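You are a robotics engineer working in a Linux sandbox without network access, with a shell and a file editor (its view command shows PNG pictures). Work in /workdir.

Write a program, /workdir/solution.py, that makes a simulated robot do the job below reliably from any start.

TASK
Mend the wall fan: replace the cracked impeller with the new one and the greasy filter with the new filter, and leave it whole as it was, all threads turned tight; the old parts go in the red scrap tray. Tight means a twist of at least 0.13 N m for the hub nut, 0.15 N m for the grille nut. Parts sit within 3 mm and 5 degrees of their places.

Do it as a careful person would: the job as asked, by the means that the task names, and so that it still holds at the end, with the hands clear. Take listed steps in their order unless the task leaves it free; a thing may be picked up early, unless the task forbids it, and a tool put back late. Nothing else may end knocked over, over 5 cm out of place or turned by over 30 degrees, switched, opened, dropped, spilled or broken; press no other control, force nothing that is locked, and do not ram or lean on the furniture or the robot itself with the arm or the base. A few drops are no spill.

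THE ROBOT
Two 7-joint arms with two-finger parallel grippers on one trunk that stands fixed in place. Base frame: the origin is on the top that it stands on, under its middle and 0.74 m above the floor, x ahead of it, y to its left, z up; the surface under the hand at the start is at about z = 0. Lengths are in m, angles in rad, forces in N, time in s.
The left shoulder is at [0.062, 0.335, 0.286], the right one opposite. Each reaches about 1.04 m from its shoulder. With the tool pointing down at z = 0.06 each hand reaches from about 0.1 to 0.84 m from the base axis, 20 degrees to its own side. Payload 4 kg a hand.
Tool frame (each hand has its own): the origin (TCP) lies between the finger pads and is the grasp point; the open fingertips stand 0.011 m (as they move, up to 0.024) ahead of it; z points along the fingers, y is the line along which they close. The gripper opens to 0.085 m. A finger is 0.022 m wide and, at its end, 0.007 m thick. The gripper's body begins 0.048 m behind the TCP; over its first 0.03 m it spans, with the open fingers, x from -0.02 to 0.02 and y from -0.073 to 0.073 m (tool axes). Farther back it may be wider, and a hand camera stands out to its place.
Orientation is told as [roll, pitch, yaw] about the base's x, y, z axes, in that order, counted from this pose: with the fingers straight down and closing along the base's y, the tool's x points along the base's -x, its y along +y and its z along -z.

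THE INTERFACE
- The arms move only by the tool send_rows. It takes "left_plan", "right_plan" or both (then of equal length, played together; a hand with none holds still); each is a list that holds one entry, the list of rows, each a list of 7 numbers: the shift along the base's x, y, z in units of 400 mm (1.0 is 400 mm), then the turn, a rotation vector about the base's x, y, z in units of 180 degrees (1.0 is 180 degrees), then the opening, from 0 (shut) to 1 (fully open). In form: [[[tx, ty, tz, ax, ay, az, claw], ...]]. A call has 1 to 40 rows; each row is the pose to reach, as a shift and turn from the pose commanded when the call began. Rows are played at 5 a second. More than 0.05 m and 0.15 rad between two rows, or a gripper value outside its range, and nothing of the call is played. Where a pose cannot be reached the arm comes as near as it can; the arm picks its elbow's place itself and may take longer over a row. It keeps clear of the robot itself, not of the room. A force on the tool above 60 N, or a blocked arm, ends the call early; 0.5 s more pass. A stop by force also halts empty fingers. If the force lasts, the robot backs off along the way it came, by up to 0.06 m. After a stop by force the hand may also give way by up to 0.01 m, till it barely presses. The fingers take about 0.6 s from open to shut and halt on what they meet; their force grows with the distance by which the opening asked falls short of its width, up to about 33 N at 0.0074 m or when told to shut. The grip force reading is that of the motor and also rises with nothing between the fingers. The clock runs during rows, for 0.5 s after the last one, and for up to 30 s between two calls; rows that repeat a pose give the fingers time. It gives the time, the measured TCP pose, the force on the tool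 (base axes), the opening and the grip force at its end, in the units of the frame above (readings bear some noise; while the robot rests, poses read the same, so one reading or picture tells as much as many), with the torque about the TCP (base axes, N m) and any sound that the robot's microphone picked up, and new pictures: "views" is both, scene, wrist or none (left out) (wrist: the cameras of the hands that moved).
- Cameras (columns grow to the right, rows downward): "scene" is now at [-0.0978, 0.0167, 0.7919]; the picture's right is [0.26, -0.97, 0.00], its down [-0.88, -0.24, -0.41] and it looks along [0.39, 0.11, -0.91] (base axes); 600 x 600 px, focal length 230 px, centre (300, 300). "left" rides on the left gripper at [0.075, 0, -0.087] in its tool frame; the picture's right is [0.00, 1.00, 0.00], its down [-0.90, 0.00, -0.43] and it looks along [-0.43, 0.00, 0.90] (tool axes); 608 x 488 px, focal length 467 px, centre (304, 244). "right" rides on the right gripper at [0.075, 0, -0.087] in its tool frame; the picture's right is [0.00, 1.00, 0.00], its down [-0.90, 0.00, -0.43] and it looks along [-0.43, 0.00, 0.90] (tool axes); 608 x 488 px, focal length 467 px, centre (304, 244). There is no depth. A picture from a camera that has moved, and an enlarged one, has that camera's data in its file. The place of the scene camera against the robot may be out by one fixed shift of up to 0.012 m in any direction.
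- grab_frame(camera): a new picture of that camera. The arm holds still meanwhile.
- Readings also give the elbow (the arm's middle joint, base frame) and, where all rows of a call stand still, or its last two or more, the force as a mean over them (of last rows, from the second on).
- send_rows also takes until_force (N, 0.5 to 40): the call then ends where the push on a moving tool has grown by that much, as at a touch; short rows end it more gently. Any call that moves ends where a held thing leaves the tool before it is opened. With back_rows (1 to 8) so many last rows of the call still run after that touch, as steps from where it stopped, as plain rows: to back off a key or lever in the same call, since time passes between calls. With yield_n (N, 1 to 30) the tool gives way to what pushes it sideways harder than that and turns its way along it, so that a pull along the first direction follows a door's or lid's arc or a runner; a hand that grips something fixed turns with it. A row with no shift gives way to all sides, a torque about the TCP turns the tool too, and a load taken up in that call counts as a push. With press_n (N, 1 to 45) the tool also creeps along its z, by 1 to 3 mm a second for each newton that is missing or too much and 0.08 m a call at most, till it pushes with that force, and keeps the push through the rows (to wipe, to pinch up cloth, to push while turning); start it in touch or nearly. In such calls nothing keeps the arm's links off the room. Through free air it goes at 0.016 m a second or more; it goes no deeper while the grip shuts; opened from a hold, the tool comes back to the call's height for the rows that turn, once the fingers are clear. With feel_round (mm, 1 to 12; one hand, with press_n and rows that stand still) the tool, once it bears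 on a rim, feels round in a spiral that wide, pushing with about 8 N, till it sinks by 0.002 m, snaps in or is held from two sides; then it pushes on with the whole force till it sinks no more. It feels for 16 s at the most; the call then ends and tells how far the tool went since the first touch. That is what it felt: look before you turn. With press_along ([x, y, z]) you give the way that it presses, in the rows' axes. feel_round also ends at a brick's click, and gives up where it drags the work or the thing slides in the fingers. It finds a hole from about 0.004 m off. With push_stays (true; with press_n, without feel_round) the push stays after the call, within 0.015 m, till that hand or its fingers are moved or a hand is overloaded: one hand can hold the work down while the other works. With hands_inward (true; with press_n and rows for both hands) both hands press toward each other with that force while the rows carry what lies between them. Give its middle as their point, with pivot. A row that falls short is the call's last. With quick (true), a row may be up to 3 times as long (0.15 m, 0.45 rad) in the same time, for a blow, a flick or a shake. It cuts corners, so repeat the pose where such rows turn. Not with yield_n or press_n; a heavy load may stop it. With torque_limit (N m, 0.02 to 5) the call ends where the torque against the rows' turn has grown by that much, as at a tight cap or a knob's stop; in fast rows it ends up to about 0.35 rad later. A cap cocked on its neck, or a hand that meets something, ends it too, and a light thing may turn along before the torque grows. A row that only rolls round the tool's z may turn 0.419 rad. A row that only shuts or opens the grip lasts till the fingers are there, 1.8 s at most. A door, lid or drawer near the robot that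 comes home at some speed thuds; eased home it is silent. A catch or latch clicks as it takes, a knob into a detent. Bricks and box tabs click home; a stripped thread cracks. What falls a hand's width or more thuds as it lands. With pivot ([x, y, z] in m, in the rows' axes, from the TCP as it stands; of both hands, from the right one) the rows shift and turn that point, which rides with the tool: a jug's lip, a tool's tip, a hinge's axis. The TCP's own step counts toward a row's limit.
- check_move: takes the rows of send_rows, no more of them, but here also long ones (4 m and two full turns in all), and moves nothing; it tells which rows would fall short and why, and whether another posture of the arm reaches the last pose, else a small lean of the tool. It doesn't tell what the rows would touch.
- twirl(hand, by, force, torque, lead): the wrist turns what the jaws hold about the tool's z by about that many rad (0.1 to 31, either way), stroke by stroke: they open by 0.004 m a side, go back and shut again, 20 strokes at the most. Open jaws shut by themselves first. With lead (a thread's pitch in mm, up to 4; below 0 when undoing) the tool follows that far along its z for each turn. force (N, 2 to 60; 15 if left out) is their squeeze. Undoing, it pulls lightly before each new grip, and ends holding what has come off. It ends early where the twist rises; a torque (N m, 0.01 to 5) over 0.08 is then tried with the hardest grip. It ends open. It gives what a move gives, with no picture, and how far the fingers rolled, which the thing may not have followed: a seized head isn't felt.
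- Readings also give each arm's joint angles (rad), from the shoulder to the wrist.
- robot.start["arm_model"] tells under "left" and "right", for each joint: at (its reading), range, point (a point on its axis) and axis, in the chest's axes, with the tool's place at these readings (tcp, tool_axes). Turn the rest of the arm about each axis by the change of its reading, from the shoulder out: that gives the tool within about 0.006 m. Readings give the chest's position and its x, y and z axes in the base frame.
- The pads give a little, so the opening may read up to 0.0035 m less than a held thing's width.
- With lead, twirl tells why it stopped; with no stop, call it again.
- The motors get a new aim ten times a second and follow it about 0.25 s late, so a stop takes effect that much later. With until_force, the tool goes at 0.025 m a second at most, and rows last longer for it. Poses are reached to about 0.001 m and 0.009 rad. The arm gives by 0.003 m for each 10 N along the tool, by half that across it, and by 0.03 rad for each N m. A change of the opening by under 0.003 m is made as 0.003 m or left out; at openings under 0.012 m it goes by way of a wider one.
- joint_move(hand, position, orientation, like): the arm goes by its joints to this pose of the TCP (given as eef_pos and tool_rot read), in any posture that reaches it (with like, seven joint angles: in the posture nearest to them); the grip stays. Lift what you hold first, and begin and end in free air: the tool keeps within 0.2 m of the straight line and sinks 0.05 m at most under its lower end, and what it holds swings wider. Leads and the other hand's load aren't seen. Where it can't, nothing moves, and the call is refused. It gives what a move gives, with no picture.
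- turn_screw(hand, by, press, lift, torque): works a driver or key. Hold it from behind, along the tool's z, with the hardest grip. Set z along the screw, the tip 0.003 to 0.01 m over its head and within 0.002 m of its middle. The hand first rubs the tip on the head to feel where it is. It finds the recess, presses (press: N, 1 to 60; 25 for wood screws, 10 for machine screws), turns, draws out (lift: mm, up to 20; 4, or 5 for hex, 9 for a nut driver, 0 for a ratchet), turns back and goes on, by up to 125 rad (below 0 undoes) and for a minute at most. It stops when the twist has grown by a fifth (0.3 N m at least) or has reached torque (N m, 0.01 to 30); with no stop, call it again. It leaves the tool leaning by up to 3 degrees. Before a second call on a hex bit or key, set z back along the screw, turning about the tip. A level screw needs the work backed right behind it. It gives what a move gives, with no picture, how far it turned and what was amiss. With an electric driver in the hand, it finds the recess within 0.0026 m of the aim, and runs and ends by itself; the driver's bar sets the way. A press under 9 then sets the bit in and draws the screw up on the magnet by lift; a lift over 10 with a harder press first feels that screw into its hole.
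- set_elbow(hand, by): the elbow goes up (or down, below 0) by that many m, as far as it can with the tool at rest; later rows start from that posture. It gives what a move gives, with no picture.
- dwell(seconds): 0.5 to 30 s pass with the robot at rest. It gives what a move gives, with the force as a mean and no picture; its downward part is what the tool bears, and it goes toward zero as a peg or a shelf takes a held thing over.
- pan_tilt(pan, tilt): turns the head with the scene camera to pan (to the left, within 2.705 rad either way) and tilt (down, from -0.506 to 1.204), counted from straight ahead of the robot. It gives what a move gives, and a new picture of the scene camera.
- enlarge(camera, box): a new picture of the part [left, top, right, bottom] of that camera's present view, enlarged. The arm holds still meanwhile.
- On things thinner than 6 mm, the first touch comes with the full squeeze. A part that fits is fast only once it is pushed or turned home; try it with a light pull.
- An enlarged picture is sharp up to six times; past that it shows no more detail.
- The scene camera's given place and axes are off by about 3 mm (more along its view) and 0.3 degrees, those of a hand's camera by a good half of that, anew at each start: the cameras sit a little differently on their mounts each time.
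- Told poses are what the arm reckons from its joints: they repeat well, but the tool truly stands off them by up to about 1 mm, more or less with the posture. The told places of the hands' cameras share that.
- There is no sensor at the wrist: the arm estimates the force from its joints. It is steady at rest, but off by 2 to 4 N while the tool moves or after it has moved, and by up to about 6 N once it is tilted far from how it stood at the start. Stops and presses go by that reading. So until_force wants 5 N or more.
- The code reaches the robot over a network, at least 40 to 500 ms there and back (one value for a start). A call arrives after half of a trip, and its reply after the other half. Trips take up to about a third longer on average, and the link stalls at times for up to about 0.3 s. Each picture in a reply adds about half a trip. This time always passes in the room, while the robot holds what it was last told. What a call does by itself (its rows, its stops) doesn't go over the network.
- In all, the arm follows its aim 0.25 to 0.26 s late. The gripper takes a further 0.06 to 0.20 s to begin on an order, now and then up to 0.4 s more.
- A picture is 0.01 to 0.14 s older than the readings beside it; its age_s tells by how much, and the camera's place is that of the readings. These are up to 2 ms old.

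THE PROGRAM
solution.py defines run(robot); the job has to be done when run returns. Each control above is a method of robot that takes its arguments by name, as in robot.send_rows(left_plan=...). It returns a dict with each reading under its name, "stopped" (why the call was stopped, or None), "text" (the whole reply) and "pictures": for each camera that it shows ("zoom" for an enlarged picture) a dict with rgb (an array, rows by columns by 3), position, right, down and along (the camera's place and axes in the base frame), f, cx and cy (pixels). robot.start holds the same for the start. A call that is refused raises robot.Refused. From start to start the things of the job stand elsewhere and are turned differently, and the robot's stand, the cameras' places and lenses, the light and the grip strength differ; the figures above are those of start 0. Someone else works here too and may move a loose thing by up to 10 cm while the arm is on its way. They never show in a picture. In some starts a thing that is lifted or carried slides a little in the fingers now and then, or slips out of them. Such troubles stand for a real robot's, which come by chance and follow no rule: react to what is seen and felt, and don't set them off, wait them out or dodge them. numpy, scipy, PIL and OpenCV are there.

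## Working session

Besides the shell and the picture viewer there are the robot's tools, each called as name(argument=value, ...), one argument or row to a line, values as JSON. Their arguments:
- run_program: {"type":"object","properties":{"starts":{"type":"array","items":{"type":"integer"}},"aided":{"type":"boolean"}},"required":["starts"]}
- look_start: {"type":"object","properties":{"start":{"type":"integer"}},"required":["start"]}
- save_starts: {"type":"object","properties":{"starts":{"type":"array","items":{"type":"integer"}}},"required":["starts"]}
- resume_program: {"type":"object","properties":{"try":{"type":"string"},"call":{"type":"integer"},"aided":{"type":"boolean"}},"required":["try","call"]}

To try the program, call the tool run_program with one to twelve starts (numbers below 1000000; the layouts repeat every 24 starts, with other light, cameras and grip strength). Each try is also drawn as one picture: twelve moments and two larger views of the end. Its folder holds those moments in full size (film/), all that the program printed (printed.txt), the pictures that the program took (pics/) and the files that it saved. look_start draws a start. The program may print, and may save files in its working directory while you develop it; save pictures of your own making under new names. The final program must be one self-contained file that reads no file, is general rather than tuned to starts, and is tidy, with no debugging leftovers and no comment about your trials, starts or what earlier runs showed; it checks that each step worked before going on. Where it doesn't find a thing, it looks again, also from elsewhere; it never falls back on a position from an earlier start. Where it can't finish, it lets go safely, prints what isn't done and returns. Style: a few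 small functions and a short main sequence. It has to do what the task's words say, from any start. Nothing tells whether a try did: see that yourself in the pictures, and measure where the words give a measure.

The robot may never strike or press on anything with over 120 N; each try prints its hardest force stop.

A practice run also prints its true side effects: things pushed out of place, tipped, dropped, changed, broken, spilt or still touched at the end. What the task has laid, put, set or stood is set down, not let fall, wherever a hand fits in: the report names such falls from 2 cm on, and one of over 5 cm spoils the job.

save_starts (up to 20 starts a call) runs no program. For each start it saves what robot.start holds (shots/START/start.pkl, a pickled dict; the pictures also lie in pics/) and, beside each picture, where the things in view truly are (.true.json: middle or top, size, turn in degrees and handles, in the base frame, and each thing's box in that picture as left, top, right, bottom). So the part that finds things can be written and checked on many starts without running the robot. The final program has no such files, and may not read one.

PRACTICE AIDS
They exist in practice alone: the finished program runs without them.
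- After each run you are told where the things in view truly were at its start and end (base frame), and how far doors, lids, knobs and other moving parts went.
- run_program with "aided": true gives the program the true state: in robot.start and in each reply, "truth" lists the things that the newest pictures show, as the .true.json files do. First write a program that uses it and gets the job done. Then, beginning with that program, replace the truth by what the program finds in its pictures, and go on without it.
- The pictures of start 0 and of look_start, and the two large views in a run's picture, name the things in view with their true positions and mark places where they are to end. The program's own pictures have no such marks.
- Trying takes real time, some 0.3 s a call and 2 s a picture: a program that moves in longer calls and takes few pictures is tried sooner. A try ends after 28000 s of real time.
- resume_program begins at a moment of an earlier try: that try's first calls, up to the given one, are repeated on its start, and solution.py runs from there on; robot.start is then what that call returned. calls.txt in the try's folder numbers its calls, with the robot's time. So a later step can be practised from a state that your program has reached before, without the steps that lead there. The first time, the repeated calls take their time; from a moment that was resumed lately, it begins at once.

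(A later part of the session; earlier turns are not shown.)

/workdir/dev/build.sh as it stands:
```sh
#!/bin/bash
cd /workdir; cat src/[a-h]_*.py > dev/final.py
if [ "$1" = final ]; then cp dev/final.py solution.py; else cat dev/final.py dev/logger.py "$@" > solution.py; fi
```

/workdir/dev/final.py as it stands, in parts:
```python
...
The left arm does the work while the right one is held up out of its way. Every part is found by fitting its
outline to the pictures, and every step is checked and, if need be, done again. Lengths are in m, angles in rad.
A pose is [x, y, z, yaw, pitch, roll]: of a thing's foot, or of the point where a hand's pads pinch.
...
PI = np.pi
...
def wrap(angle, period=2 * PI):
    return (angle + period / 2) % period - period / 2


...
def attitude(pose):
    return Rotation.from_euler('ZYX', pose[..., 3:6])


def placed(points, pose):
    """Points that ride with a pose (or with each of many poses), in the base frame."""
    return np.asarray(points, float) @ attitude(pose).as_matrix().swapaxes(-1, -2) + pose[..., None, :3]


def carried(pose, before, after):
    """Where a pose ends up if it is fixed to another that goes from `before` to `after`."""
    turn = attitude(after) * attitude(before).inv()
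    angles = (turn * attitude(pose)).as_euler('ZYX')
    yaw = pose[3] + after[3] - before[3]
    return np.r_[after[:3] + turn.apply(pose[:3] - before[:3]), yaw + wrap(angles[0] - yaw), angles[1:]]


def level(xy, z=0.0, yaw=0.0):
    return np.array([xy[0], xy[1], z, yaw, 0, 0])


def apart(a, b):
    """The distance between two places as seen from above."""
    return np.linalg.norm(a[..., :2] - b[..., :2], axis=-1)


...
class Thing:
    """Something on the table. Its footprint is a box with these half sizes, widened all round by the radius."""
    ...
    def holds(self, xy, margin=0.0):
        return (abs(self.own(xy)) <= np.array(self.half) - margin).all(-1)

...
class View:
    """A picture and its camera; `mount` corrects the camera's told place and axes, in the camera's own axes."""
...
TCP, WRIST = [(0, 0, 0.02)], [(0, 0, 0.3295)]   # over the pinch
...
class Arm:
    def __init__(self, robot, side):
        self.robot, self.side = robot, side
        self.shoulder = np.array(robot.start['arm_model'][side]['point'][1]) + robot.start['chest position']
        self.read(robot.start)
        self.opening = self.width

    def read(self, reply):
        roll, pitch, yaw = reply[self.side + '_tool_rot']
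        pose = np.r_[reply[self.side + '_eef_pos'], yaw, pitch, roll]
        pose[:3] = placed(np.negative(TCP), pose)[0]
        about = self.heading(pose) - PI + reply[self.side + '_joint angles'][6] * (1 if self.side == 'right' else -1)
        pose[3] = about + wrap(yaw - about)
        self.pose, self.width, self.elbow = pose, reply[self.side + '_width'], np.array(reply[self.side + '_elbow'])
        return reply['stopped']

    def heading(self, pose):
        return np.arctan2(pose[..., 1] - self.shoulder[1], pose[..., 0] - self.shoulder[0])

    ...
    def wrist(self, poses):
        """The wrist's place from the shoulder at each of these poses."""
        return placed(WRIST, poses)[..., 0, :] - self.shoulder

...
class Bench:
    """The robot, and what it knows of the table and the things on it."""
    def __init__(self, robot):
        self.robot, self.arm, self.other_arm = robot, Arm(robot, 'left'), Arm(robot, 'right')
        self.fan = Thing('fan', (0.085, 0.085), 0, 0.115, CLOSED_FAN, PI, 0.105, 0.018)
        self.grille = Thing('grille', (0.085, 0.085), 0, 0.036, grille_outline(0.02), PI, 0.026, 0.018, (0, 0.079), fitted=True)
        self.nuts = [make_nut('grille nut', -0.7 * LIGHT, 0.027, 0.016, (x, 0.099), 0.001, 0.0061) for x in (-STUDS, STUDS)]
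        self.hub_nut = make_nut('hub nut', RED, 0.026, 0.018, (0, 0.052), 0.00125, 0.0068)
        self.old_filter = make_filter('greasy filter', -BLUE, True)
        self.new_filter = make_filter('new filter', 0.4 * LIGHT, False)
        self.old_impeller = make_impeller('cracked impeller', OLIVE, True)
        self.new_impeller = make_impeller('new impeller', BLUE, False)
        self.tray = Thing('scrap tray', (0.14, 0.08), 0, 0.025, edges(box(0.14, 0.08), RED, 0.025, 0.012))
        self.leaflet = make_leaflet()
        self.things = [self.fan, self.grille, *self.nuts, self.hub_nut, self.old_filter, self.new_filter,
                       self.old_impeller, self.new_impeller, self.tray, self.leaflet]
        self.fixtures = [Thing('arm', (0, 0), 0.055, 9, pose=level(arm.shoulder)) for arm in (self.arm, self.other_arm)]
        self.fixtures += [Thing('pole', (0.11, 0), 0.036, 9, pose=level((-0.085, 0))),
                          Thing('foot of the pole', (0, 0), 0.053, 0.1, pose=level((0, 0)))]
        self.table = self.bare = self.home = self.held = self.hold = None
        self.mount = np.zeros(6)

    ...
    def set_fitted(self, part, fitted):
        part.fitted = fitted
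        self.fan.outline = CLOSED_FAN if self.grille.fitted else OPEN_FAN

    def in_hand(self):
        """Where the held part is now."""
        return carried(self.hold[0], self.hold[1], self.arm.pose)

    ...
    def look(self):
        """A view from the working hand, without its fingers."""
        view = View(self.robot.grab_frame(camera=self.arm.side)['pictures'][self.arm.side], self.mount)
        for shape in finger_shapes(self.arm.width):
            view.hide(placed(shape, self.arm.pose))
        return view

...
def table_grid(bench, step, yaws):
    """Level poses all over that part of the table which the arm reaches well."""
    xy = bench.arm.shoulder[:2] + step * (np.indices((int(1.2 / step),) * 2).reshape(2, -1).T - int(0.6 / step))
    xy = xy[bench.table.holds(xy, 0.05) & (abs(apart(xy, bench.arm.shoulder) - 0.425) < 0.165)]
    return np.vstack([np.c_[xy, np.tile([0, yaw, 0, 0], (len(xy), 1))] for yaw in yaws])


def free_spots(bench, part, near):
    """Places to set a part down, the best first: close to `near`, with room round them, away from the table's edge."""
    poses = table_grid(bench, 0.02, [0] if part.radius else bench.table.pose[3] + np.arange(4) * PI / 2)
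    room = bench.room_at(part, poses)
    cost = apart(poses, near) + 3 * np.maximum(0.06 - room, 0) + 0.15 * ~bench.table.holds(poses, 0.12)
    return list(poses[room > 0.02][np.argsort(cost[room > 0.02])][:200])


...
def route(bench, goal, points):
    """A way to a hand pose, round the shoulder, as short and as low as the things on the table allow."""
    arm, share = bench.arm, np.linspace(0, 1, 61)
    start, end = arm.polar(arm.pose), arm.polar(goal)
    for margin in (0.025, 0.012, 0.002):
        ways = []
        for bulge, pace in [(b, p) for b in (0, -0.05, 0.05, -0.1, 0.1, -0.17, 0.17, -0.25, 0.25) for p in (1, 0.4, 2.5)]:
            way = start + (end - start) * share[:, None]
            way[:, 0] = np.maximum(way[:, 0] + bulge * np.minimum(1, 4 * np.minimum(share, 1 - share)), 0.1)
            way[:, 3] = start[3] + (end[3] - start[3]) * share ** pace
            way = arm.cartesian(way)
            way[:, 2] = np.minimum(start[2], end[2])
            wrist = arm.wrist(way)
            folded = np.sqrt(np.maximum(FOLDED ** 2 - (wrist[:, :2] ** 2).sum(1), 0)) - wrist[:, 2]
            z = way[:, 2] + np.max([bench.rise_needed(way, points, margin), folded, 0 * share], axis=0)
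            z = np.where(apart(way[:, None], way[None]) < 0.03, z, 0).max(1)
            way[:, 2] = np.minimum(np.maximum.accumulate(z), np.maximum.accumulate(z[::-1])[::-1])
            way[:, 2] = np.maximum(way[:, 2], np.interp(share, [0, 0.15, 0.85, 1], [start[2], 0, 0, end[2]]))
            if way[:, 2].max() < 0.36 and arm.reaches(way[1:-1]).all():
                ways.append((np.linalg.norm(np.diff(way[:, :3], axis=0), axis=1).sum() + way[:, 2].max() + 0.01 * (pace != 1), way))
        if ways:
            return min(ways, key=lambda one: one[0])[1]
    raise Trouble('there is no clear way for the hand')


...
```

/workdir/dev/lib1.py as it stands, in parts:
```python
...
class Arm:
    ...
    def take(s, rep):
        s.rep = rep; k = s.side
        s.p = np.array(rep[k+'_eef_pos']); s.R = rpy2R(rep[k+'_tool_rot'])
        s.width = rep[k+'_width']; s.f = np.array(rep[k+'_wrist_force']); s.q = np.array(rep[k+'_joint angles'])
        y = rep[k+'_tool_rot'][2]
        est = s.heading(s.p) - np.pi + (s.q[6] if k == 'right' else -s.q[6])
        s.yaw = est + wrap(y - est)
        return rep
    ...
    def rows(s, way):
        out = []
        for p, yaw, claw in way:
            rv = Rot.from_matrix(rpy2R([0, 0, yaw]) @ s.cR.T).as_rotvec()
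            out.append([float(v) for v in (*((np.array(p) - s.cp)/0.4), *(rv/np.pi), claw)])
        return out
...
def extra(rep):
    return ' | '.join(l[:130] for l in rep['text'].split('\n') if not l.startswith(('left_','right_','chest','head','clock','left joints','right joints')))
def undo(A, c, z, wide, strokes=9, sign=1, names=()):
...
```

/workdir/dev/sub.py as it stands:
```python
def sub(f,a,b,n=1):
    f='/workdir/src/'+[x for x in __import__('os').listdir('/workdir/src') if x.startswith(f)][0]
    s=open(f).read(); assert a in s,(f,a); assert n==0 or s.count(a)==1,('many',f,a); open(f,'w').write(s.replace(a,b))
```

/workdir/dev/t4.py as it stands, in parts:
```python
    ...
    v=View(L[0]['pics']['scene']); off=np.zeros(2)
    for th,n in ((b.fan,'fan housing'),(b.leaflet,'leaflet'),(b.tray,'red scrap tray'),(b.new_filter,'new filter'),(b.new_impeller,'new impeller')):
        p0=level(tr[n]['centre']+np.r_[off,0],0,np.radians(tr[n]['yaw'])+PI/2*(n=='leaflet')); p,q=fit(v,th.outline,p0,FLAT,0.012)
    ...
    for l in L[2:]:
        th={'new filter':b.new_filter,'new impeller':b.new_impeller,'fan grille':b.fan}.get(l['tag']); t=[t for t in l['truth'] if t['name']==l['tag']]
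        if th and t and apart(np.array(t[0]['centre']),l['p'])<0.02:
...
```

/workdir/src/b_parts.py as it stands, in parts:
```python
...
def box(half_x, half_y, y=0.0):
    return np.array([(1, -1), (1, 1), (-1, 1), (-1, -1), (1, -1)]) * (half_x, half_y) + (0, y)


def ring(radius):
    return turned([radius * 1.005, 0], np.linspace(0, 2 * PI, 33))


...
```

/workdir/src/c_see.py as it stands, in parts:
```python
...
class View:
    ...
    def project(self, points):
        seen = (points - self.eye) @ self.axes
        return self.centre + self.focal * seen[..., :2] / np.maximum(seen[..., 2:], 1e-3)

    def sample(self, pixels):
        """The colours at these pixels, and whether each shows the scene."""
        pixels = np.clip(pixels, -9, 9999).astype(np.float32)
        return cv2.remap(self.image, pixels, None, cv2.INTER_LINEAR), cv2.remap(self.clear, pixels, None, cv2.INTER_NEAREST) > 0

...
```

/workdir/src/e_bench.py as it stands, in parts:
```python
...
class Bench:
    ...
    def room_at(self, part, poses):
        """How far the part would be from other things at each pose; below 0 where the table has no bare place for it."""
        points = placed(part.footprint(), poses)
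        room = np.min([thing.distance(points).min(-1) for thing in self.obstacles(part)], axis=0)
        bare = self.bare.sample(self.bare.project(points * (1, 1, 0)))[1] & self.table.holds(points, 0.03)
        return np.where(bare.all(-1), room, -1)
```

```bash
cd /workdir; cat > dev/logger.py <<'E'


# ================================================================ development logger
import pickle, time, traceback, copy, base64, zlib
LOG = open('log.txt', 'w')
STATE = None
FIRST = 0
LAST = 99
CALL0 = 0
DEPTH = [0]
def log(*a):
    print(f'[{SPY.n:4d} {SPY.clock:6.1f}]', '  ' * DEPTH[0] + ' '.join(str(x) for x in a), file=LOG, flush=True)
def fm(p, k=1000):
    p = np.asarray(p, float)
    return '(' + ' '.join(f'{v*1000:.1f}' for v in p[:3]) + (' | ' + ' '.join(f'{v:.3f}' for v in p[3:]) if len(p) > 3 else '') + ')'
class Spy:
    def __init__(s, robot):
        s.robot, s.start, s.Refused, s.n, s.clock, s.truth, s.rep = robot, robot.start, robot.Refused, CALL0, robot.start.get('clock', 0), robot.start.get('truth'), robot.start
    def __getattr__(s, name):
        def call(**kw):
            t0 = time.time()
            try: rep = getattr(s.robot, name)(**kw)
            except s.Refused as e:
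                log('REFUSED', name, e); raise
            s.n += 1; s.clock = rep.get('clock', s.clock)
            if rep.get('pictures'): s.truth = rep.get('truth')
            side = 'right' if 'right_plan' in kw or kw.get('hand') == 'right' else 'left'
            if side + '_eef_pos' in rep and name not in ('grab_frame', 'enlarge'):
                s.rep = rep
                extra = ' | '.join(l[:150] for l in rep['text'].split('\n') if not l.startswith(('left_', 'right_', 'chest', 'head', 'clock', 'left joints', 'right joints', 'truth')))
                what = {k: (len(v[0]) if k.endswith('_plan') else v) for k, v in kw.items()}
                log('.', name[:5], ' '.join(f'{k[:5]}={v}' for k, v in what.items()), fm(np.r_[rep[side + '_eef_pos'], rep[side + '_tool_rot'][::-1]]), 'f', rep[side + '_wrist_force'], 'tz', rep[side + '_torque'][2], 'w', rep[side + '_width'], 'el', np.round(rep[side + '_elbow'], 2), extra)
            return rep
        return call
NAMES = {'fan': 'fan housing', 'grille': 'fan grille', 'scrap tray': 'red scrap tray'}
def versus(thing, pose):
    if pose is None: return 'None'
    ts = [t for t in SPY.truth or [] if t['name'] == NAMES.get(thing.name, thing.name) and 'centre' in t]
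    if not ts: return fm(pose)
    t = min(ts, key=lambda t: apart(np.array(t['centre']), pose))
    half = {'fan': 0.055, 'grille': 0.018, 'scrap tray': 0.0125, 'leaflet': 0.1325}.get(thing.name, thing.height / 2)
    c = placed([(0, 0, half)], pose)[0]
    return f"{fm(pose)} ERR {fm(c - t['centre'])} yaw {np.degrees(wrap(pose[3] - np.radians(t['yaw'] + 90), thing.period or 1e-9)):.1f} tilt {t['tilt']}"
def brief(a):
    return a.name if isinstance(a, Thing) else fm(a) if isinstance(a, np.ndarray) and a.ndim == 1 else f'{a:.4g}' if isinstance(a, float) else str(a) if isinstance(a, (int, str, bool, np.bool_)) or a is None else ''
def traced(f, after=None, quiet=False):
    def g(*a, **k):
        if not quiet: log('>', f.__name__, *[brief(x) for x in a]); DEPTH[0] += 1
        t0 = time.process_time()
        try: r = f(*a, **k)
        except Exception as e:
            if not quiet: log('!', f.__name__, repr(e))
            raise
        finally:
            if not quiet: DEPTH[0] -= 1
        if after: log('<', f.__name__, after(r, *a), f'{time.process_time() - t0:.1f}s')
        return r
    g.__name__ = f.__name__
    return g
SHARES = []
_fit = fit
def fit(*a, **k):
    r = _fit(*a, **k); SHARES.append(round(float(r[1]), 2)); return r
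def shares():
    s = list(SHARES); SHARES.clear(); return s
Bench.spot = traced(Bench.spot, lambda r, b, v, th, near, rad, *a: f'{th.name} z{near[2]:.3f} r{rad:.3f} {shares()} {versus(th, r)}', True)
measure_hold = traced(measure_hold, lambda r, b, *a: f'{b.held.name} {shares()} {versus(b.held, b.in_hand())} off {fm(attitude(b.arm.pose).inv().apply(b.in_hand()[:3] - b.arm.pose[:3]))}', True)
find_mount = traced(find_mount, lambda r, *a: f'{fm(r[0])} {versus(BENCH.fan, r[1])}', True)
Arm.lower = traced(Arm.lower, lambda r, a, goal, *x: f'goal {fm(goal)} height {r*1000:.1f}', True)
for _n in TRACE if 'TRACE' in globals() else 'travel hover stand_aside find approach take_hold pick lift release set_down let_go unscrew run_down tighten lower_into_seat fetch'.split():
    if _n in globals(): globals()[_n] = traced(globals()[_n])
sits_right = traced(sits_right, lambda r, *a: r, True)
_persist = persist
COUNT = [0]
def persist(bench, step, *parts):
    global BENCH
    BENCH = bench; k = COUNT[0]; COUNT[0] += 1
    if k == 0 and STATE: thaw(bench, pickle.loads(zlib.decompress(base64.b64decode(STATE))))
    if k < FIRST or k > LAST: return True
    log('=====', k, step.__name__, *[p.name for p in parts])
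    pickle.dump((SPY.n, freeze(bench)), open(f'state{k}.pkl', 'wb'))
    return _persist(bench, step, *parts)
def freeze(b):
    d = {'things': [(t.pose, t.fitted) for t in b.things], 'fixtures': [dict(vars(t)) for t in b.fixtures], 'table': b.table and dict(vars(b.table)),
         'arms': [(a.pose, a.width, a.opening, a.elbow) for a in (b.arm, b.other_arm)],
         'bare': b.bare and {k: v for k, v in vars(b.bare).items() if k != 'image'}}
    d['rest'] = {k: v for k, v in vars(b).items() if v is None and k not in ('table', 'bare') or isinstance(v, (np.ndarray, float, int, bool))}
    return d
def thaw(b, d):
    for t, (pose, fitted) in zip(b.things, d['things']): t.pose, t.fitted = pose, fitted
    b.set_fitted(b.grille, b.grille.fitted)
    b.fixtures = [Thing(**t) for t in d['fixtures']]; b.table = d['table'] and Thing(**d['table'])
    for a, s in zip((b.arm, b.other_arm), d['arms']): a.pose, a.width, a.opening, a.elbow = s
    if d['bare']:
        b.bare = View.__new__(View); vars(b.bare).update(d['bare']); b.bare.image = np.zeros(b.bare.clear.shape + (3,), np.float32)
    vars(b).update(d['rest'])
_print = print
def print(*a, **k):
    if 'file' in k: return _print(*a, **k)
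    log('PRINT', *a); _print(f'[{SPY.n} {SPY.clock:.0f}s step {COUNT[0]-1}]', *[str(x)[:110] for x in a])
_run = run
def run(robot):
    global SPY
    SPY = Spy(robot)
    if STATE: SPY.start = {**START, **{k: v for k, v in robot.start.items() if k != 'arm_model'}}
    try: _run(SPY)
    except Exception:
        log(traceback.format_exc()); _print(traceback.format_exc()[-600:])
E
cat > dev/resume.py <<'E'
"""resume.py RUN STEP [LAST]: build solution.py that goes on from that step; prints the call number."""
import sys,pickle,base64,zlib,os,subprocess
run,step=sys.argv[1],int(sys.argv[2]); last=int(sys.argv[3]) if len(sys.argv)>3 else 99
n,d=pickle.load(open(f'/workdir/runs/{run}/state{step}.pkl','rb'))
s=pickle.load(open(f"/workdir/shots/{int(run.split('start')[1])%24}/start.pkl",'rb')); s.pop('pictures'); s.pop('text')
open('/tmp/res.py','w').write(f"STATE={base64.b64encode(zlib.compress(pickle.dumps(d)))!r}\nFIRST={step}\nLAST={last}\nCALL0={n}\nSTART={s!r}\n")
subprocess.run(['/workdir/dev/build.sh','/tmp/res.py',*sys.argv[4:]]); print('call',n)
E
cat > dev/mock.py <<'E'
"""Kinematic mock: perception is replaced by truth, contact by ideal heights."""
import sys,pickle,json,time,os
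os.makedirs('/tmp/mock',exist_ok=True); 
src=open('/workdir/dev/final.py').read(); exec(src)
def truth(s):
    T={}
    for f in ('scene','left','right'):
        for t in json.load(open(f'/workdir/shots/{s}/pics/000_{f}.true.json'))['things']:
            if 'centre' in t: T[t['name']]=t
    return T
class Refused(Exception): pass
class Mock:
    Refused=Refused
    def __init__(m,s):
        m.start=pickle.load(open(f'/workdir/shots/{s}/start.pkl','rb')); m.s=s; m.T=truth(s); m.n=0; m.t=0; m.rep=dict(m.start); m.trace=[]
        m.yaw={}
    def send_rows(m,**kw):
        side='left' if 'left_plan' in kw else 'right'; rows=np.array(kw[side+'_plan'][0]); arm=B.arm if side=='left' else B.other_arm
        assert 1<=len(rows)<=40 and (rows[:,6]>=0).all() and (rows[:,6]<=1).all(), rows
        p0=placed(TCP,arm.pose)[0]; R0=attitude(arm.pose); lp,lR,yaw=p0,R0,arm.pose[3]
        for r in rows:
            p=p0+r[:3]*0.4; R=Rotation.from_rotvec(r[3:6]*PI)*R0; d=(lR.inv()*R).as_rotvec()
            if np.linalg.norm(p-lp)>0.05 or np.linalg.norm(d)>(0.419 if np.linalg.norm(d[:2])<0.01 else 0.15): raise AssertionError(('row too long',p-lp,d))
            e=R.as_euler('ZYX'); yaw+=wrap(e[0]-yaw); lp,lR=p,R
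            pose=np.r_[p,yaw,e[1:]]; pose[:3]=placed(np.negative(TCP),pose)[0]
            if side=='left':
                sp=np.linalg.norm(arm.wrist(pose)); rel=yaw-arm.heading(pose)
                if not(0.2435<sp<0.735 and -5.9<rel<-0.4) and B.table is not None: print('  UNREACHABLE',round(sp,3),round(rel,2),np.round(pose,3))
                m.trace.append(pose)
            if 'until_force' in kw and B.held and kw['until_force']<10:
                h=carried(B.hold[0],B.hold[1],pose); floor=(B.held.seat[1]+B.held.travel if B.held.seat and B.fan.holds(h) else 0.004 if B.tray.holds(h) else 0)
                if h[2]<floor-0.0005: stop='touch'; break
            stop=None
        m.n+=1; m.t+=len(rows)*0.2+0.8
        w=rows[-1,6]*0.085
        if side=='left':
            near=[t for t in B.things if t.pinch and t.pose is not None and (t is B.held or np.linalg.norm(t.pose[:3]+[0,0,t.pinch]-pose[:3])<0.016)]
            if near: w=max(w,min(near,key=lambda t:(t is not B.held,abs(t.pose[2]+t.pinch-pose[2]))).width-0.001)
        rep={**m.rep,'stopped':stop,side+'_eef_pos':list(p),side+'_tool_rot':list(e[::-1]),side+'_width':w,'text':''}
        q=list(rep[side+'_joint angles']); q[6]=(yaw-arm.heading(pose)+PI)*(1 if side=='right' else -1); rep[side+'_joint angles']=q
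        rep[side+'_elbow']=[0,0.46,0.68] if side=='left' else rep['right_elbow']
        m.rep=rep; return rep
    def twirl(m,**kw):
        m.n+=1; m.t+=15
        return {**m.rep,'stopped':'still held' if kw['by']<0 else 'torque','fingers rolled':0.1}
    def grab_frame(m,camera):
        m.n+=1; m.t+=0.3
        p=f'/workdir/runs/017_start{m.s}/log.pkl'
        pic=pickle.load(open(p,'rb'))[0]['pics']['scene'] if camera=='scene' and os.path.exists(p) else m.start['pictures'][camera]
        return {'pictures':{camera:pic}}
NAMES={'fan':'fan housing','grille':'fan grille','scrap tray':'red scrap tray'}
def spot(b,view,thing,near,radius,play=None):
    if thing.pose is not None: return thing.pose.copy()
    t=R.T.get(NAMES.get(thing.name,thing.name))
    if t is None: print('no truth',thing.name); return None
    return level(t['centre'],0,np.radians(t['yaw']+90))
Bench.spot=spot
Bench.look=lambda b:(setattr(R,'n',R.n+1),type('V',(),{'hide':lambda *a:None})())[1]
measure_hold=lambda *a:None
find_mount=lambda v,o,p:(np.zeros(6)+1e-9,p[0])
_init=Bench.__init__
def init(b,r):
    global B; B=b; _init(b,r)
Bench.__init__=init
_p=persist
def persist(b,step,*parts):
    n,t,c=R.n,R.t,time.time(); r=_p(b,step,*parts)
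    if V: print(f'   {step.__name__} {[p.name for p in parts]} calls {R.n-n} t {R.t-t:.0f} cpu {time.time()-c:.1f}',[np.round(p.pose,3) for p in parts] or np.round(b.fan.pose,3))
    return r
V='-v' in sys.argv
for s in [int(a) for a in sys.argv[1:] if a!='-v']:
    R=Mock(s); t0=time.time(); print('start',s,end=' ',flush=True); run(R); print('   calls',R.n,'t',round(R.t),'cpu',round(time.time()-t0),'moved',B.home is not None and np.round(B.home,2))
E
dev/build.sh; python3 dev/mock.py 0 -v 2>&1 | tail -40
```

```text
start 0    survey [] calls 4 t 9 cpu 0.1 [0.141 0.17  0.    0.    0.    0.   ]
   make_room [] calls 16 t 22 cpu 0.6 [ 0.242  0.11  -0.002  0.     0.     0.   ]
   calibrate [] calls 8 t 12 cpu 0.2 [ 0.242  0.11  -0.002  0.     0.     0.   ]
   take_off ['grille nut'] calls 41 t 95 cpu 0.1 [array([ 0.322,  0.275, -0.002,  0.261,  0.   ,  0.   ])]
   take_off ['grille nut'] calls 42 t 107 cpu 0.2 [array([ 0.382,  0.115, -0.002, -1.485,  0.   ,  0.   ])]
   take_off ['grille'] calls 18 t 28 cpu 0.4 [array([ 0.082, -0.165, -0.002,  0.   ,  0.   ,  0.   ])]
   scrap ['greasy filter'] calls 21 t 33 cpu 0.4 [array([0.324, 0.44 , 0.002, 0.   , 0.   , 0.   ])]
   take_off ['hub nut'] calls 38 t 100 cpu 0.2 [array([ 0.382, -0.025, -0.002, -1.877,  0.   ,  0.   ])]
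   scrap ['cracked impeller'] calls 21 t 35 cpu 0.5 [array([0.196, 0.44 , 0.002, 1.56 , 0.   , 0.   ])]
   put_on ['new impeller'] calls 17 t 27 cpu 0.2 [array([0.242, 0.11 , 0.028, 0.   , 0.   , 0.   ])]
   put_on ['hub nut'] calls 37 t 95 cpu 0.2 [array([0.242, 0.11 , 0.052, 0.   , 0.   , 0.   ])]
   put_on ['new filter'] calls 17 t 30 cpu 0.2 [array([0.242, 0.11 , 0.072, 0.   , 0.   , 0.   ])]
   put_on ['grille'] calls 19 t 29 cpu 0.2 [array([0.242, 0.11 , 0.079, 0.   , 0.   , 0.   ])]
   put_on ['grille nut'] calls 39 t 99 cpu 0.2 [array([0.168, 0.11 , 0.099, 0.   , 0.   , 0.   ])]
   put_on ['grille nut'] calls 39 t 105 cpu 0.2 [array([0.316, 0.11 , 0.099, 0.   , 0.   , 0.   ])]
   put_back [] calls 16 t 19 cpu 0.3 [ 0.141  0.17  -0.002  0.     0.     0.   ]
   stand_aside [] calls 3 t 11 cpu 0.1 [ 0.141  0.17  -0.002  0.     0.     0.   ]
The fan is mended.
   calls 396 t 857 cpu 4 moved [0.14 0.17 0.   0.   0.   0.  ]
```

```bash
cd /workdir; python3 dev/mock.py $(seq 0 23) 2>&1 | cut -c1-200 | uniq -c | head -120
```

```text
      1 start 0 The fan is mended.
      1    calls 396 t 857 cpu 5 moved [0.14 0.17 0.   0.   0.   0.  ]
      1 start 1 The fan is mended.
      1    calls 396 t 869 cpu 5 moved [ 0.11  0.16  0.   -0.05  0.    0.  ]
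      1 start 2 Trouble: there is no way to grip the cracked impeller
      5 Trouble: there is no way to grip the cracked impeller
      1 Not done: scrap the cracked impeller; fit the new impeller; tighten the hub nut; fit the new filter; fit the grille; tighten the first grille nut; tighten the second grille nut; put the fan back
      1    calls 198 t 413 cpu 3 moved False
      1 start 3 The fan is mended.
      1    calls 395 t 858 cpu 5 moved [ 0.14  0.16  0.   -0.1   0.    0.  ]
      1 start 4 The fan is mended.
      1    calls 396 t 865 cpu 4 moved [ 0.13  0.15  0.   -0.14  0.    0.  ]
      1 start 5 Trouble: there is no way to grip the grille
      5 Trouble: there is no way to grip the grille
      1 Not done: take off the grille; scrap the greasy filter; take off the hub nut; scrap the cracked impeller; fit the new impeller; tighten the hub nut; fit the new filter; fit the grille; tighten the fir
      1    calls 125 t 271 cpu 2 moved [ 0.29  0.34  0.   -1.27  0.    0.  ]
      1 start 6 The fan is mended.
      1    calls 410 t 888 cpu 5 moved [ 0.26  0.21  0.   -1.4   0.    0.  ]
      1 start 7 Trouble: there is no clear way for the hand
     11 Trouble: there is no clear way for the hand
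      1 Not done: find the things; make room to work; set up the camera; take off the first grille nut; take off the second grille nut; take off the grille; scrap the greasy filter; take off the hub nut; scra
      1    calls 37 t 40 cpu 1 moved False
      1 start 8 The fan is mended.
      1    calls 393 t 845 cpu 4 moved [0.27 0.28 0.   0.44 0.   0.  ]
      1 start 9 The fan is mended.
      1    calls 395 t 854 cpu 4 moved [0.27 0.26 0.   0.33 0.   0.  ]
      1 start 10 Trouble: there is no way to grip the grille
      5 Trouble: there is no way to grip the grille
      1 Not done: take off the grille; scrap the greasy filter; take off the hub nut; scrap the cracked impeller; fit the new impeller; tighten the hub nut; fit the new filter; fit the grille; tighten the fir
      1    calls 125 t 271 cpu 2 moved [ 0.29  0.32  0.   -0.42  0.    0.  ]
      1 start 11 Trouble: there is no way to grip the grille
      5 Trouble: there is no way to grip the grille
      1 Not done: take off the grille; scrap the greasy filter; take off the hub nut; scrap the cracked impeller; fit the new impeller; tighten the hub nut; fit the new filter; fit the grille; tighten the fir
      1    calls 125 t 273 cpu 2 moved [0.32 0.28 0.   0.14 0.   0.  ]
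      1 start 12 The fan is mended.
      1    calls 412 t 878 cpu 5 moved [ 0.28  0.36  0.   -0.51  0.    0.  ]
      1 start 13 Trouble: there is no clear way for the hand
     11 Trouble: there is no clear way for the hand
      1 Not done: find the things; make room to work; set up the camera; take off the first grille nut; take off the second grille nut; take off the grille; scrap the greasy filter; take off the hub nut; scra
      1    calls 37 t 40 cpu 1 moved False
      1 start 14 Trouble: there is no way to grip the cracked impeller
      5 Trouble: there is no way to grip the cracked impeller
      1 Not done: scrap the cracked impeller; fit the new impeller; tighten the hub nut; fit the new filter; fit the grille; tighten the first grille nut; tighten the second grille nut; put the fan back
      1    calls 214 t 440 cpu 3 moved [ 0.25  0.41  0.   -0.47  0.    0.  ]
      1 start 15 The fan is mended.
      1    calls 412 t 901 cpu 5 moved [ 0.3   0.29  0.   -0.09  0.    0.  ]
      1 start 16 Trouble: there is no clear way for the hand
     11 Trouble: there is no clear way for the hand
      1 Not done: find the things; make room to work; set up the camera; take off the first grille nut; take off the second grille nut; take off the grille; scrap the greasy filter; take off the hub nut; scra
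      1    calls 37 t 40 cpu 1 moved False
      1 start 17 The fan is mended.
      1    calls 396 t 869 cpu 5 moved [0.16 0.07 0.   0.   0.   0.  ]
      1 start 18 The fan is mended.
      1    calls 396 t 886 cpu 5 moved [ 0.28  0.37  0.   -1.06  0.    0.  ]
      1 start 19 Trouble: there is no way to grip the grille
      5 Trouble: there is no way to grip the grille
      1 Not done: take off the grille; scrap the greasy filter; take off the hub nut; scrap the cracked impeller; fit the new impeller; tighten the hub nut; fit the new filter; fit the grille; tighten the fir
      1    calls 125 t 269 cpu 2 moved [ 0.3   0.35  0.   -0.72  0.    0.  ]
      1 start 20 The fan is mended.
      1    calls 395 t 868 cpu 5 moved [0.17 0.15 0.   0.54 0.   0.  ]
      1 start 21 The fan is mended.
      1    calls 395 t 863 cpu 5 moved [0.15 0.17 0.   0.03 0.   0.  ]
      1 start 22 Trouble: there is no clear way for the hand
     11 Trouble: there is no clear way for the hand
      1 Not done: find the things; make room to work; set up the camera; take off the first grille nut; take off the second grille nut; take off the grille; scrap the greasy filter; take off the hub nut; scra
      1    calls 37 t 39 cpu 1 moved False
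      1 start 23 Trouble: there is no clear way for the hand
     11 Trouble: there is no clear way for the hand
      1 Not done: find the things; make room to work; set up the camera; take off the first grille nut; take off the second grille nut; take off the grille; scrap the greasy filter; take off the hub nut; scra
      1    calls 37 t 40 cpu 1 moved False
```

```bash
cd /workdir; cat >> dev/mock.py <<'E'
    if os.environ.get('DRAW'):
        im=np.full((520,520,3),255,np.uint8); P=lambda xy:np.round(np.c_[260-(xy[:,1]-0.2)*330,400-xy[:,0]*330]).astype('i4')
        for t in [B.table]+B.things+B.fixtures:
            if t is None or t.pose is None or t.name=='wall': continue
            c=np.vstack([ring(t.radius+1e-4)+o for o in box(*t.half)]); c=cv2.convexHull(P(placed(np.c_[c,np.zeros(len(c))],t.pose)))
            cv2.polylines(im,[c],True,{'scrap tray':(0,0,255),'fan':(0,120,0),'table':(0,150,200),'leaflet':(200,0,200)}.get(t.name,(0,0,0)),1)
        if B.table is not None:
            g=table_grid(B,0.02,[0]); 
            for q,r in zip(P(g),B.room_at(B.hub_nut,g)): cv2.circle(im,tuple(map(int,q)),1,(0,200,0) if r>0.02 else (200,200,200) if r>-1 else (0,0,255),-1)
        if R.trace and os.environ['DRAW']=='2': cv2.polylines(im,[P(np.array(R.trace))],False,(255,150,0),1)
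        cv2.putText(im,str(s),(10,30),0,1,(0,0,0)); IMS=globals().get('IMS',[])+[im]
if os.environ.get('DRAW'):
    while len(IMS)%3: IMS.append(IMS[0]*0)
    cv2.imwrite('/tmp/a.png',np.vstack([np.hstack(IMS[i:i+3]) for i in range(0,len(IMS),3)]))
E
DRAW=1 python3 dev/mock.py 2 5 13 22 11 14 >/dev/null 2>&1
```

```text
(no output)
```

View /tmp/a.png

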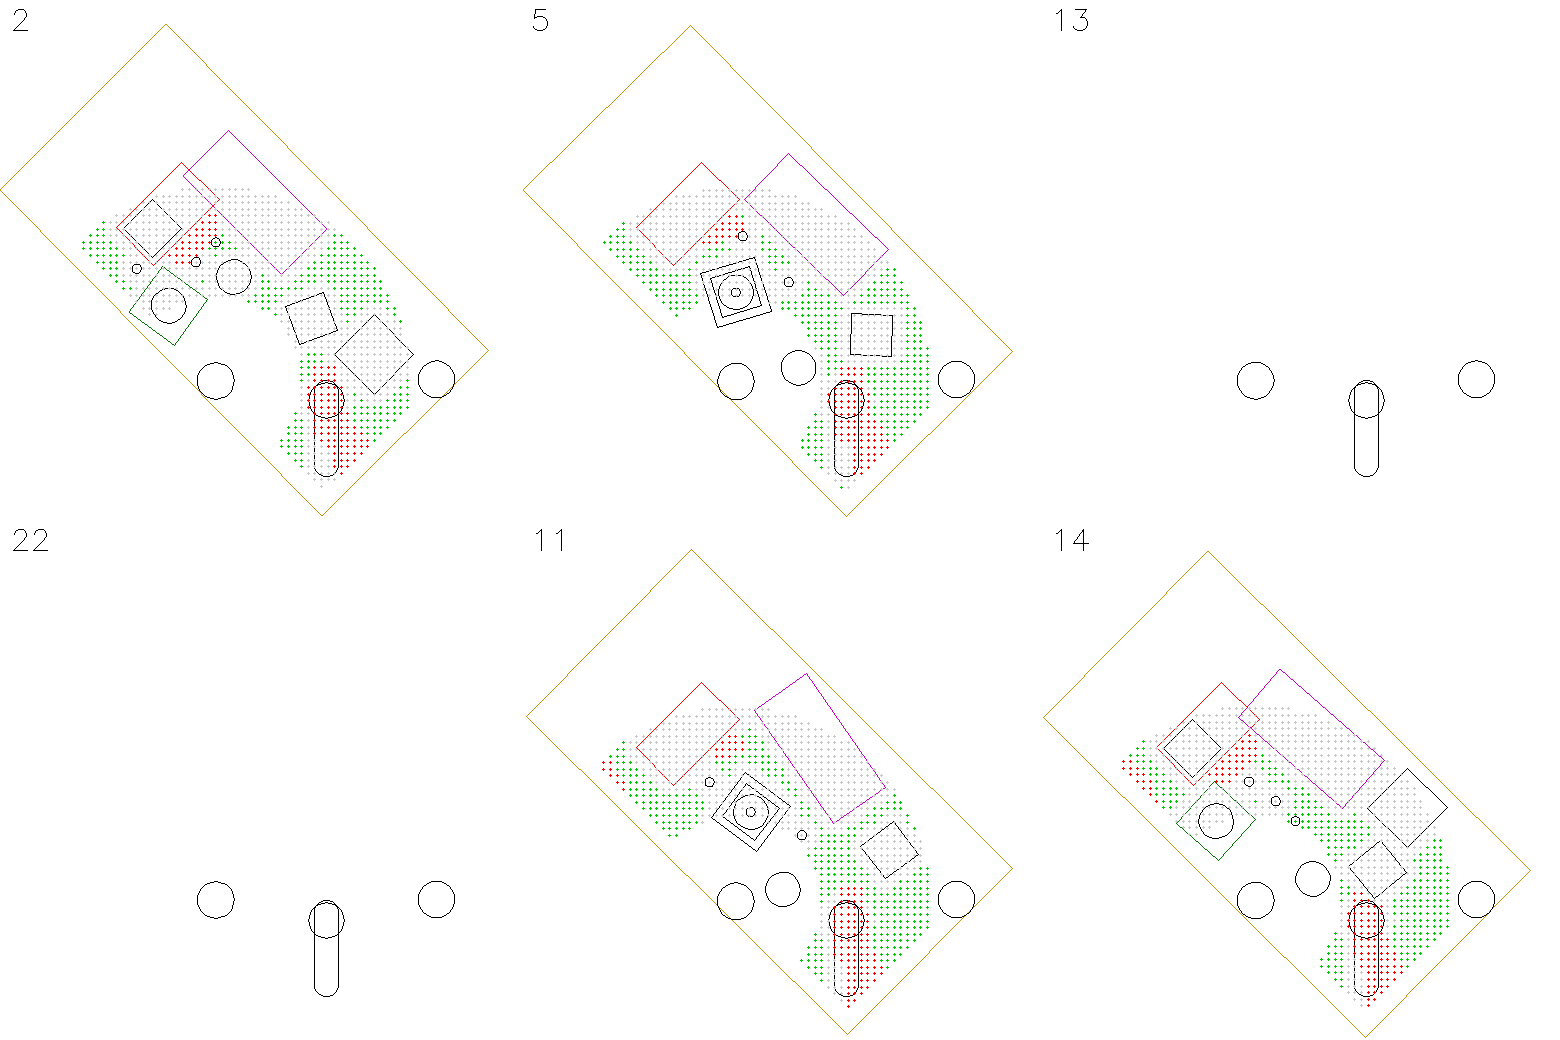

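```bash
cd /workdir; python3 - <<'E'
import pickle,cv2,numpy as np,json
ims=[]
for s in (2,8,15):
    L=pickle.load(open(f'runs/017_start{s}/log.pkl','rb'))
    ims.append(cv2.resize(L[0]['pics']['scene']['rgb'][100:400,100:400],None,fx=1.8,fy=1.8,interpolation=cv2.INTER_CUBIC))
cv2.imwrite('/tmp/a.png',np.hstack(ims)[...,::-1])
for s in range(24):
    T={}
    for f in ('scene','left','right'):
        for t in json.load(open(f'/workdir/shots/{s}/pics/000_{f}.true.json'))['things']:
            if 'centre' in t: T[t['name']]=t
    st=pickle.load(open(f'shots/{s}/start.pkl','rb'))
    print(s,[(T[n]['centre'][:2],int(T[n]['yaw'])) for n in ('fan housing','red scrap tray','leaflet') if n in T],st['left_eef_pos'],st['right_eef_pos'])
E
```

```text
0 [([0.141, 0.17], -90), ([0.26, 0.44], -90), ([0.545, 0.185], -89)] [0.4034, 0.4686, 0.2996] [0.3734, 0.0474, 0.3574]
1 [([0.109, 0.158], -93), ([0.26, 0.44], -90), ([0.503, 0.169], -92)] [0.4324, 0.5495, 0.2929] [0.3689, 0.0731, 0.3932]
2 [([0.287, 0.478], -126), ([0.566, 0.481], -135), ([0.6, 0.217], -135)] [0.36, 0.5133, 0.3588] [0.3709, 0.0633, 0.2653]
3 [([0.141, 0.156], -96), ([0.26, 0.44], -90), ([0.541, 0.167], -88)] [0.4478, 0.4682, 0.3011] [0.3688, 0.0725, 0.3417]
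4 [([0.132, 0.147], -98), ([0.26, 0.44], -90), ([0.534, 0.046], -94)] [0.4084, 0.4759, 0.375] [0.3742, 0.0396, 0.3247]
5 [([0.289, 0.338], -163), ([0.566, 0.481], -135), ([0.534, 0.092], -134)] [0.4224, 0.6466, 0.3035] [0.3737, 0.0393, 0.3195]
6 [([0.263, 0.208], -170), ([0.495, 0.41], -135), ([0.468, 0.023], -127)] [0.3937, 0.4878, 0.362] [0.3727, 0.0507, 0.2649]
7 [([0.304, 0.225], -142), ([0.495, 0.41], -135), ([0.508, 0.092], -142)] [0.4085, 0.4759, 0.3867] [0.3722, 0.0557, 0.3065]
8 [([0.272, 0.275], -65), ([0.26, 0.54], -90), ([0.512, 0.252], -87)] [0.3786, 0.4993, 0.3387] [0.3703, 0.0655, 0.2647]
9 [([0.268, 0.265], -71), ([0.26, 0.54], -90), ([0.525, 0.209], -81)] [0.4282, 0.6185, 0.2901] [0.3764, 0.0161, 0.3107]
10 [([0.292, 0.315], -114), ([0.566, 0.481], -135), ([0.563, 0.189], -135)] [0.4126, 0.6291, 0.3142] [0.3742, 0.0405, 0.3001]
11 [([0.318, 0.285], -82), ([0.566, 0.481], -135), ([0.521, 0.08], -145)] [0.4417, 0.6098, 0.3186] [0.3737, 0.0445, 0.2651]
12 [([0.275, 0.365], -119), ([0.566, 0.481], -135), ([0.598, 0.123], -135)] [0.4059, 0.4303, 0.2904] [0.3718, 0.0571, 0.2653]
13 [([0.252, 0.4], -132), ([0.566, 0.481], -135), ([0.554, 0.172], -138)] [0.4175, 0.5602, 0.3835] [0.3695, 0.0685, 0.3267]
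14 [([0.248, 0.414], -117), ([0.566, 0.481], -135), ([0.549, 0.167], -131)] [0.4333, 0.4616, 0.3741] [0.3757, 0.0071, 0.3501]
15 [([0.301, 0.288], -95), ([0.566, 0.481], -135), ([0.574, 0.13], -146)] [0.3757, 0.471, 0.3752] [0.3755, 0.0267, 0.3262]
16 [([0.17, 0.152], -120), ([0.26, 0.44], -90), ([0.484, 0.243], -86)] [0.3716, 0.5053, 0.3846] [0.3735, 0.0429, 0.293]
17 [([0.164, 0.068], -90), ([0.26, 0.34], -90), ([0.505, 0.05], -89)] [0.4462, 0.3105, 0.3103] [0.3708, -0.0602, 0.3179]
18 [([0.282, 0.369], -151), ([0.566, 0.481], -135), ([0.574, 0.099], -130)] [0.4331, 0.6148, 0.2898] [0.3743, 0.0425, 0.3237]
19 [([0.303, 0.354], -131), ([0.566, 0.481], -135), ([0.479, 0.093], -137)] [0.3899, 0.5441, 0.325] [0.3691, 0.069, 0.3226]
20 [([0.167, 0.147], -59), ([0.26, 0.44], -90), ([0.525, 0.171], -88)] [0.42, 0.5216, 0.3073] [0.4597, 0.0113, 0.3595]
21 [([0.149, 0.174], -88), ([0.26, 0.49], -90), ([0.521, 0.159], -95)] [0.4008, 0.4702, 0.3534] [0.3768, 0.0066, 0.3485]
22 [([0.065, 0.166], -84), ([0.26, 0.34], -90), ([0.511, -0.001], -98)] [0.4304, 0.4563, 0.3809] [0.3741, 0.0374, 0.3439]
23 [([0.238, 0.263], -104), ([0.26, 0.54], -90), ([0.536, 0.178], -84)] [0.3675, 0.4682, 0.3835] [0.376, 0.0057, 0.3095]
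```

View /tmp/a.png

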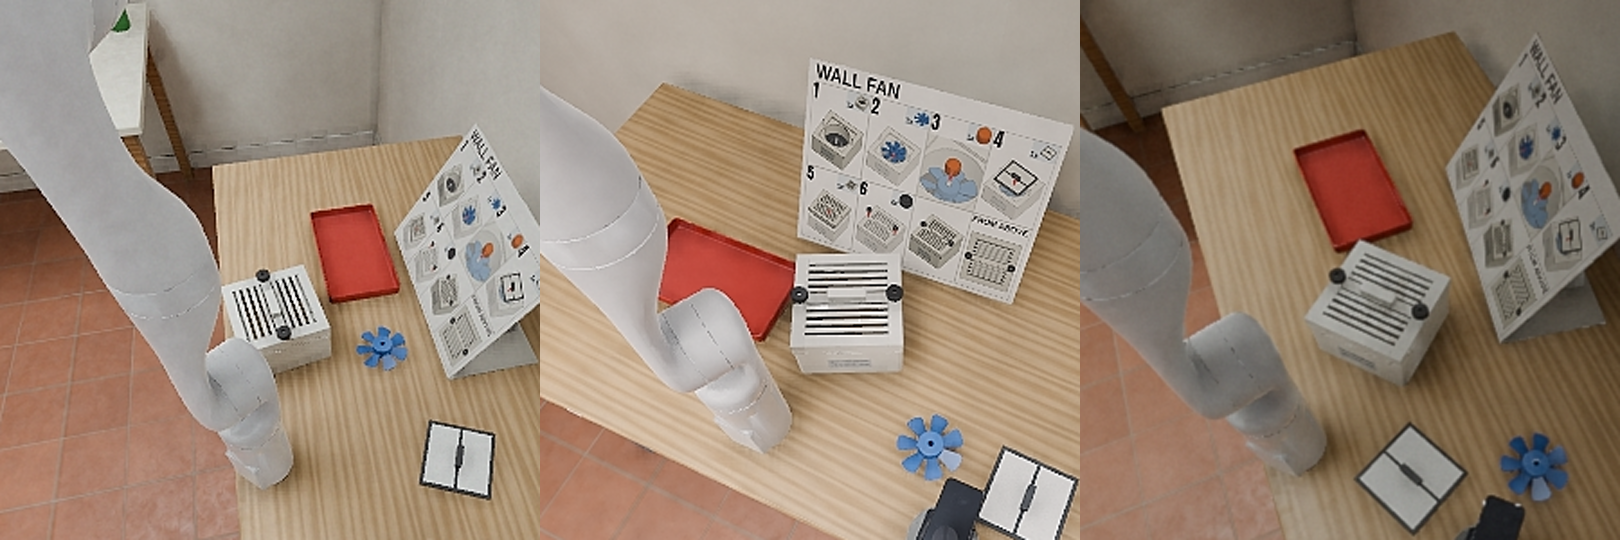

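```bash
cd /workdir; python3 - <<'E'
import sys; sys.path.insert(0,'dev')
from sub import sub
s=open('dev/mock.py').read().replace("np.radians(t['yaw']+90))","np.radians(t['yaw']+90*(thing.name!='scrap tray')))"); open('dev/mock.py','w').write(s)
s=open('dev/logger.py').read().replace("np.radians(t['yaw'] + 90)","np.radians(t['yaw'] + 90 * (thing.name != 'scrap tray'))"); open('dev/logger.py','w').write(s)
sub('f',"way[:, 2].max() < 0.36 and","way[:, 2].max() < max(0.36, start[2] + 0.001) and")
sub('f',"""    xy = bench.arm.shoulder[:2] + step * (np.indices((int(1.2 / step),) * 2).reshape(2, -1).T - int(0.6 / step))
    xy = xy[bench.table.holds(xy, 0.05) & (abs(apart(xy, bench.arm.shoulder) - 0.425) < 0.165)]""",
"""    xy = bench.arm.shoulder[:2] + step * (np.indices((int(1.4 / step),) * 2).reshape(2, -1).T - int(0.7 / step))
    xy = xy[bench.table.holds(xy, 0.085) & (abs(apart(xy, bench.arm.shoulder) - 0.465) < 0.205)]""")
sub('e',"""        bare = self.bare.sample(self.bare.project(points * (1, 1, 0)))[1] & self.table.holds(points, 0.03)
""","""        bare = self.bare.sample(self.bare.project(points * (1, 1, 0)))[1] | ~self.table.holds(points, 0.03)
""")
sub('f',"""0.15 * ~bench.table.holds(poses, 0.12)""","""0.15 * ~bench.table.holds(poses, 0.12)
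    cost += 2 * np.maximum(apart(poses, bench.arm.shoulder) - 0.58, 0)""")
E
dev/build.sh; DRAW=1 python3 dev/mock.py $(seq 0 23) 2>&1 | cut -c1-100 | uniq -c | grep -v "mended" | head -120; python3 -c "
import cv2; im=cv2.imread('/tmp/a.png'); import numpy as np
t=[im[r*520:(r+1)*520,c*520:(c+1)*520] for r in range(8) for c in range(3)]
cv2.imwrite('/tmp/a.png',cv2.resize(np.vstack([np.hstack(t[i:i+6]) for i in range(0,24,6)]),None,fx=0.62,fy=0.62,interpolation=cv2.INTER_AREA))"
```

```text
      1    calls 396 t 866 cpu 4 moved [0.14 0.17 0.   0.   0.   0.  ]
      1    calls 397 t 894 cpu 5 moved [ 0.11  0.16  0.   -0.05  0.    0.  ]
      1    calls 363 t 807 cpu 4 moved False
      1    calls 397 t 868 cpu 4 moved [ 0.14  0.16  0.   -0.1   0.    0.  ]
      1    calls 395 t 861 cpu 4 moved [ 0.13  0.15  0.   -0.14  0.    0.  ]
      1    calls 411 t 882 cpu 5 moved [ 0.29  0.34  0.   -1.27  0.    0.  ]
      1    calls 415 t 906 cpu 5 moved [ 0.26  0.21  0.   -1.4   0.    0.  ]
      1    calls 414 t 899 cpu 5 moved [ 0.3   0.22  0.   -0.91  0.    0.  ]
      1    calls 397 t 863 cpu 4 moved [0.27 0.28 0.   0.44 0.   0.  ]
      1    calls 396 t 857 cpu 4 moved [0.27 0.26 0.   0.33 0.   0.  ]
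      1    calls 410 t 892 cpu 4 moved [ 0.29  0.32  0.   -0.42  0.    0.  ]
      1    calls 409 t 877 cpu 5 moved [0.32 0.28 0.   0.14 0.   0.  ]
      1    calls 411 t 877 cpu 5 moved [ 0.28  0.36  0.   -0.51  0.    0.  ]
      1    calls 397 t 872 cpu 4 moved [ 0.25  0.4   0.   -0.73  0.    0.  ]
      1    calls 412 t 879 cpu 5 moved [ 0.25  0.41  0.   -0.47  0.    0.  ]
      1    calls 412 t 897 cpu 5 moved [ 0.3   0.29  0.   -0.09  0.    0.  ]
      1    calls 395 t 869 cpu 4 moved [ 0.17  0.15  0.   -0.52  0.    0.  ]
      1 start 17 Trouble: there is no clear way for the hand
      5 Trouble: there is no clear way for the hand
      1 Not done: tighten the second grille nut; put the fan back
      1    calls 351 t 752 cpu 5 moved [0.16 0.07 0.   0.   0.   0.  ]
      1    calls 395 t 854 cpu 4 moved [ 0.28  0.37  0.   -1.06  0.    0.  ]
      1 start 19 Trouble: there is no way to grip the grille nut
      5 Trouble: there is no way to grip the grille nut
      1 Not done: tighten the first grille nut; tighten the second grille nut; put the fan back
      1    calls 634 t 1021 cpu 8 moved [ 0.3   0.35  0.   -0.72  0.    0.  ]
      1    calls 394 t 864 cpu 4 moved [0.17 0.15 0.   0.54 0.   0.  ]
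      1    calls 392 t 862 cpu 5 moved [0.15 0.17 0.   0.03 0.   0.  ]
      1    calls 397 t 859 cpu 4 moved [0.06 0.17 0.   0.1  0.   0.  ]
      1    calls 395 t 862 cpu 4 moved [ 0.24  0.26  0.   -0.24  0.    0.  ]
```

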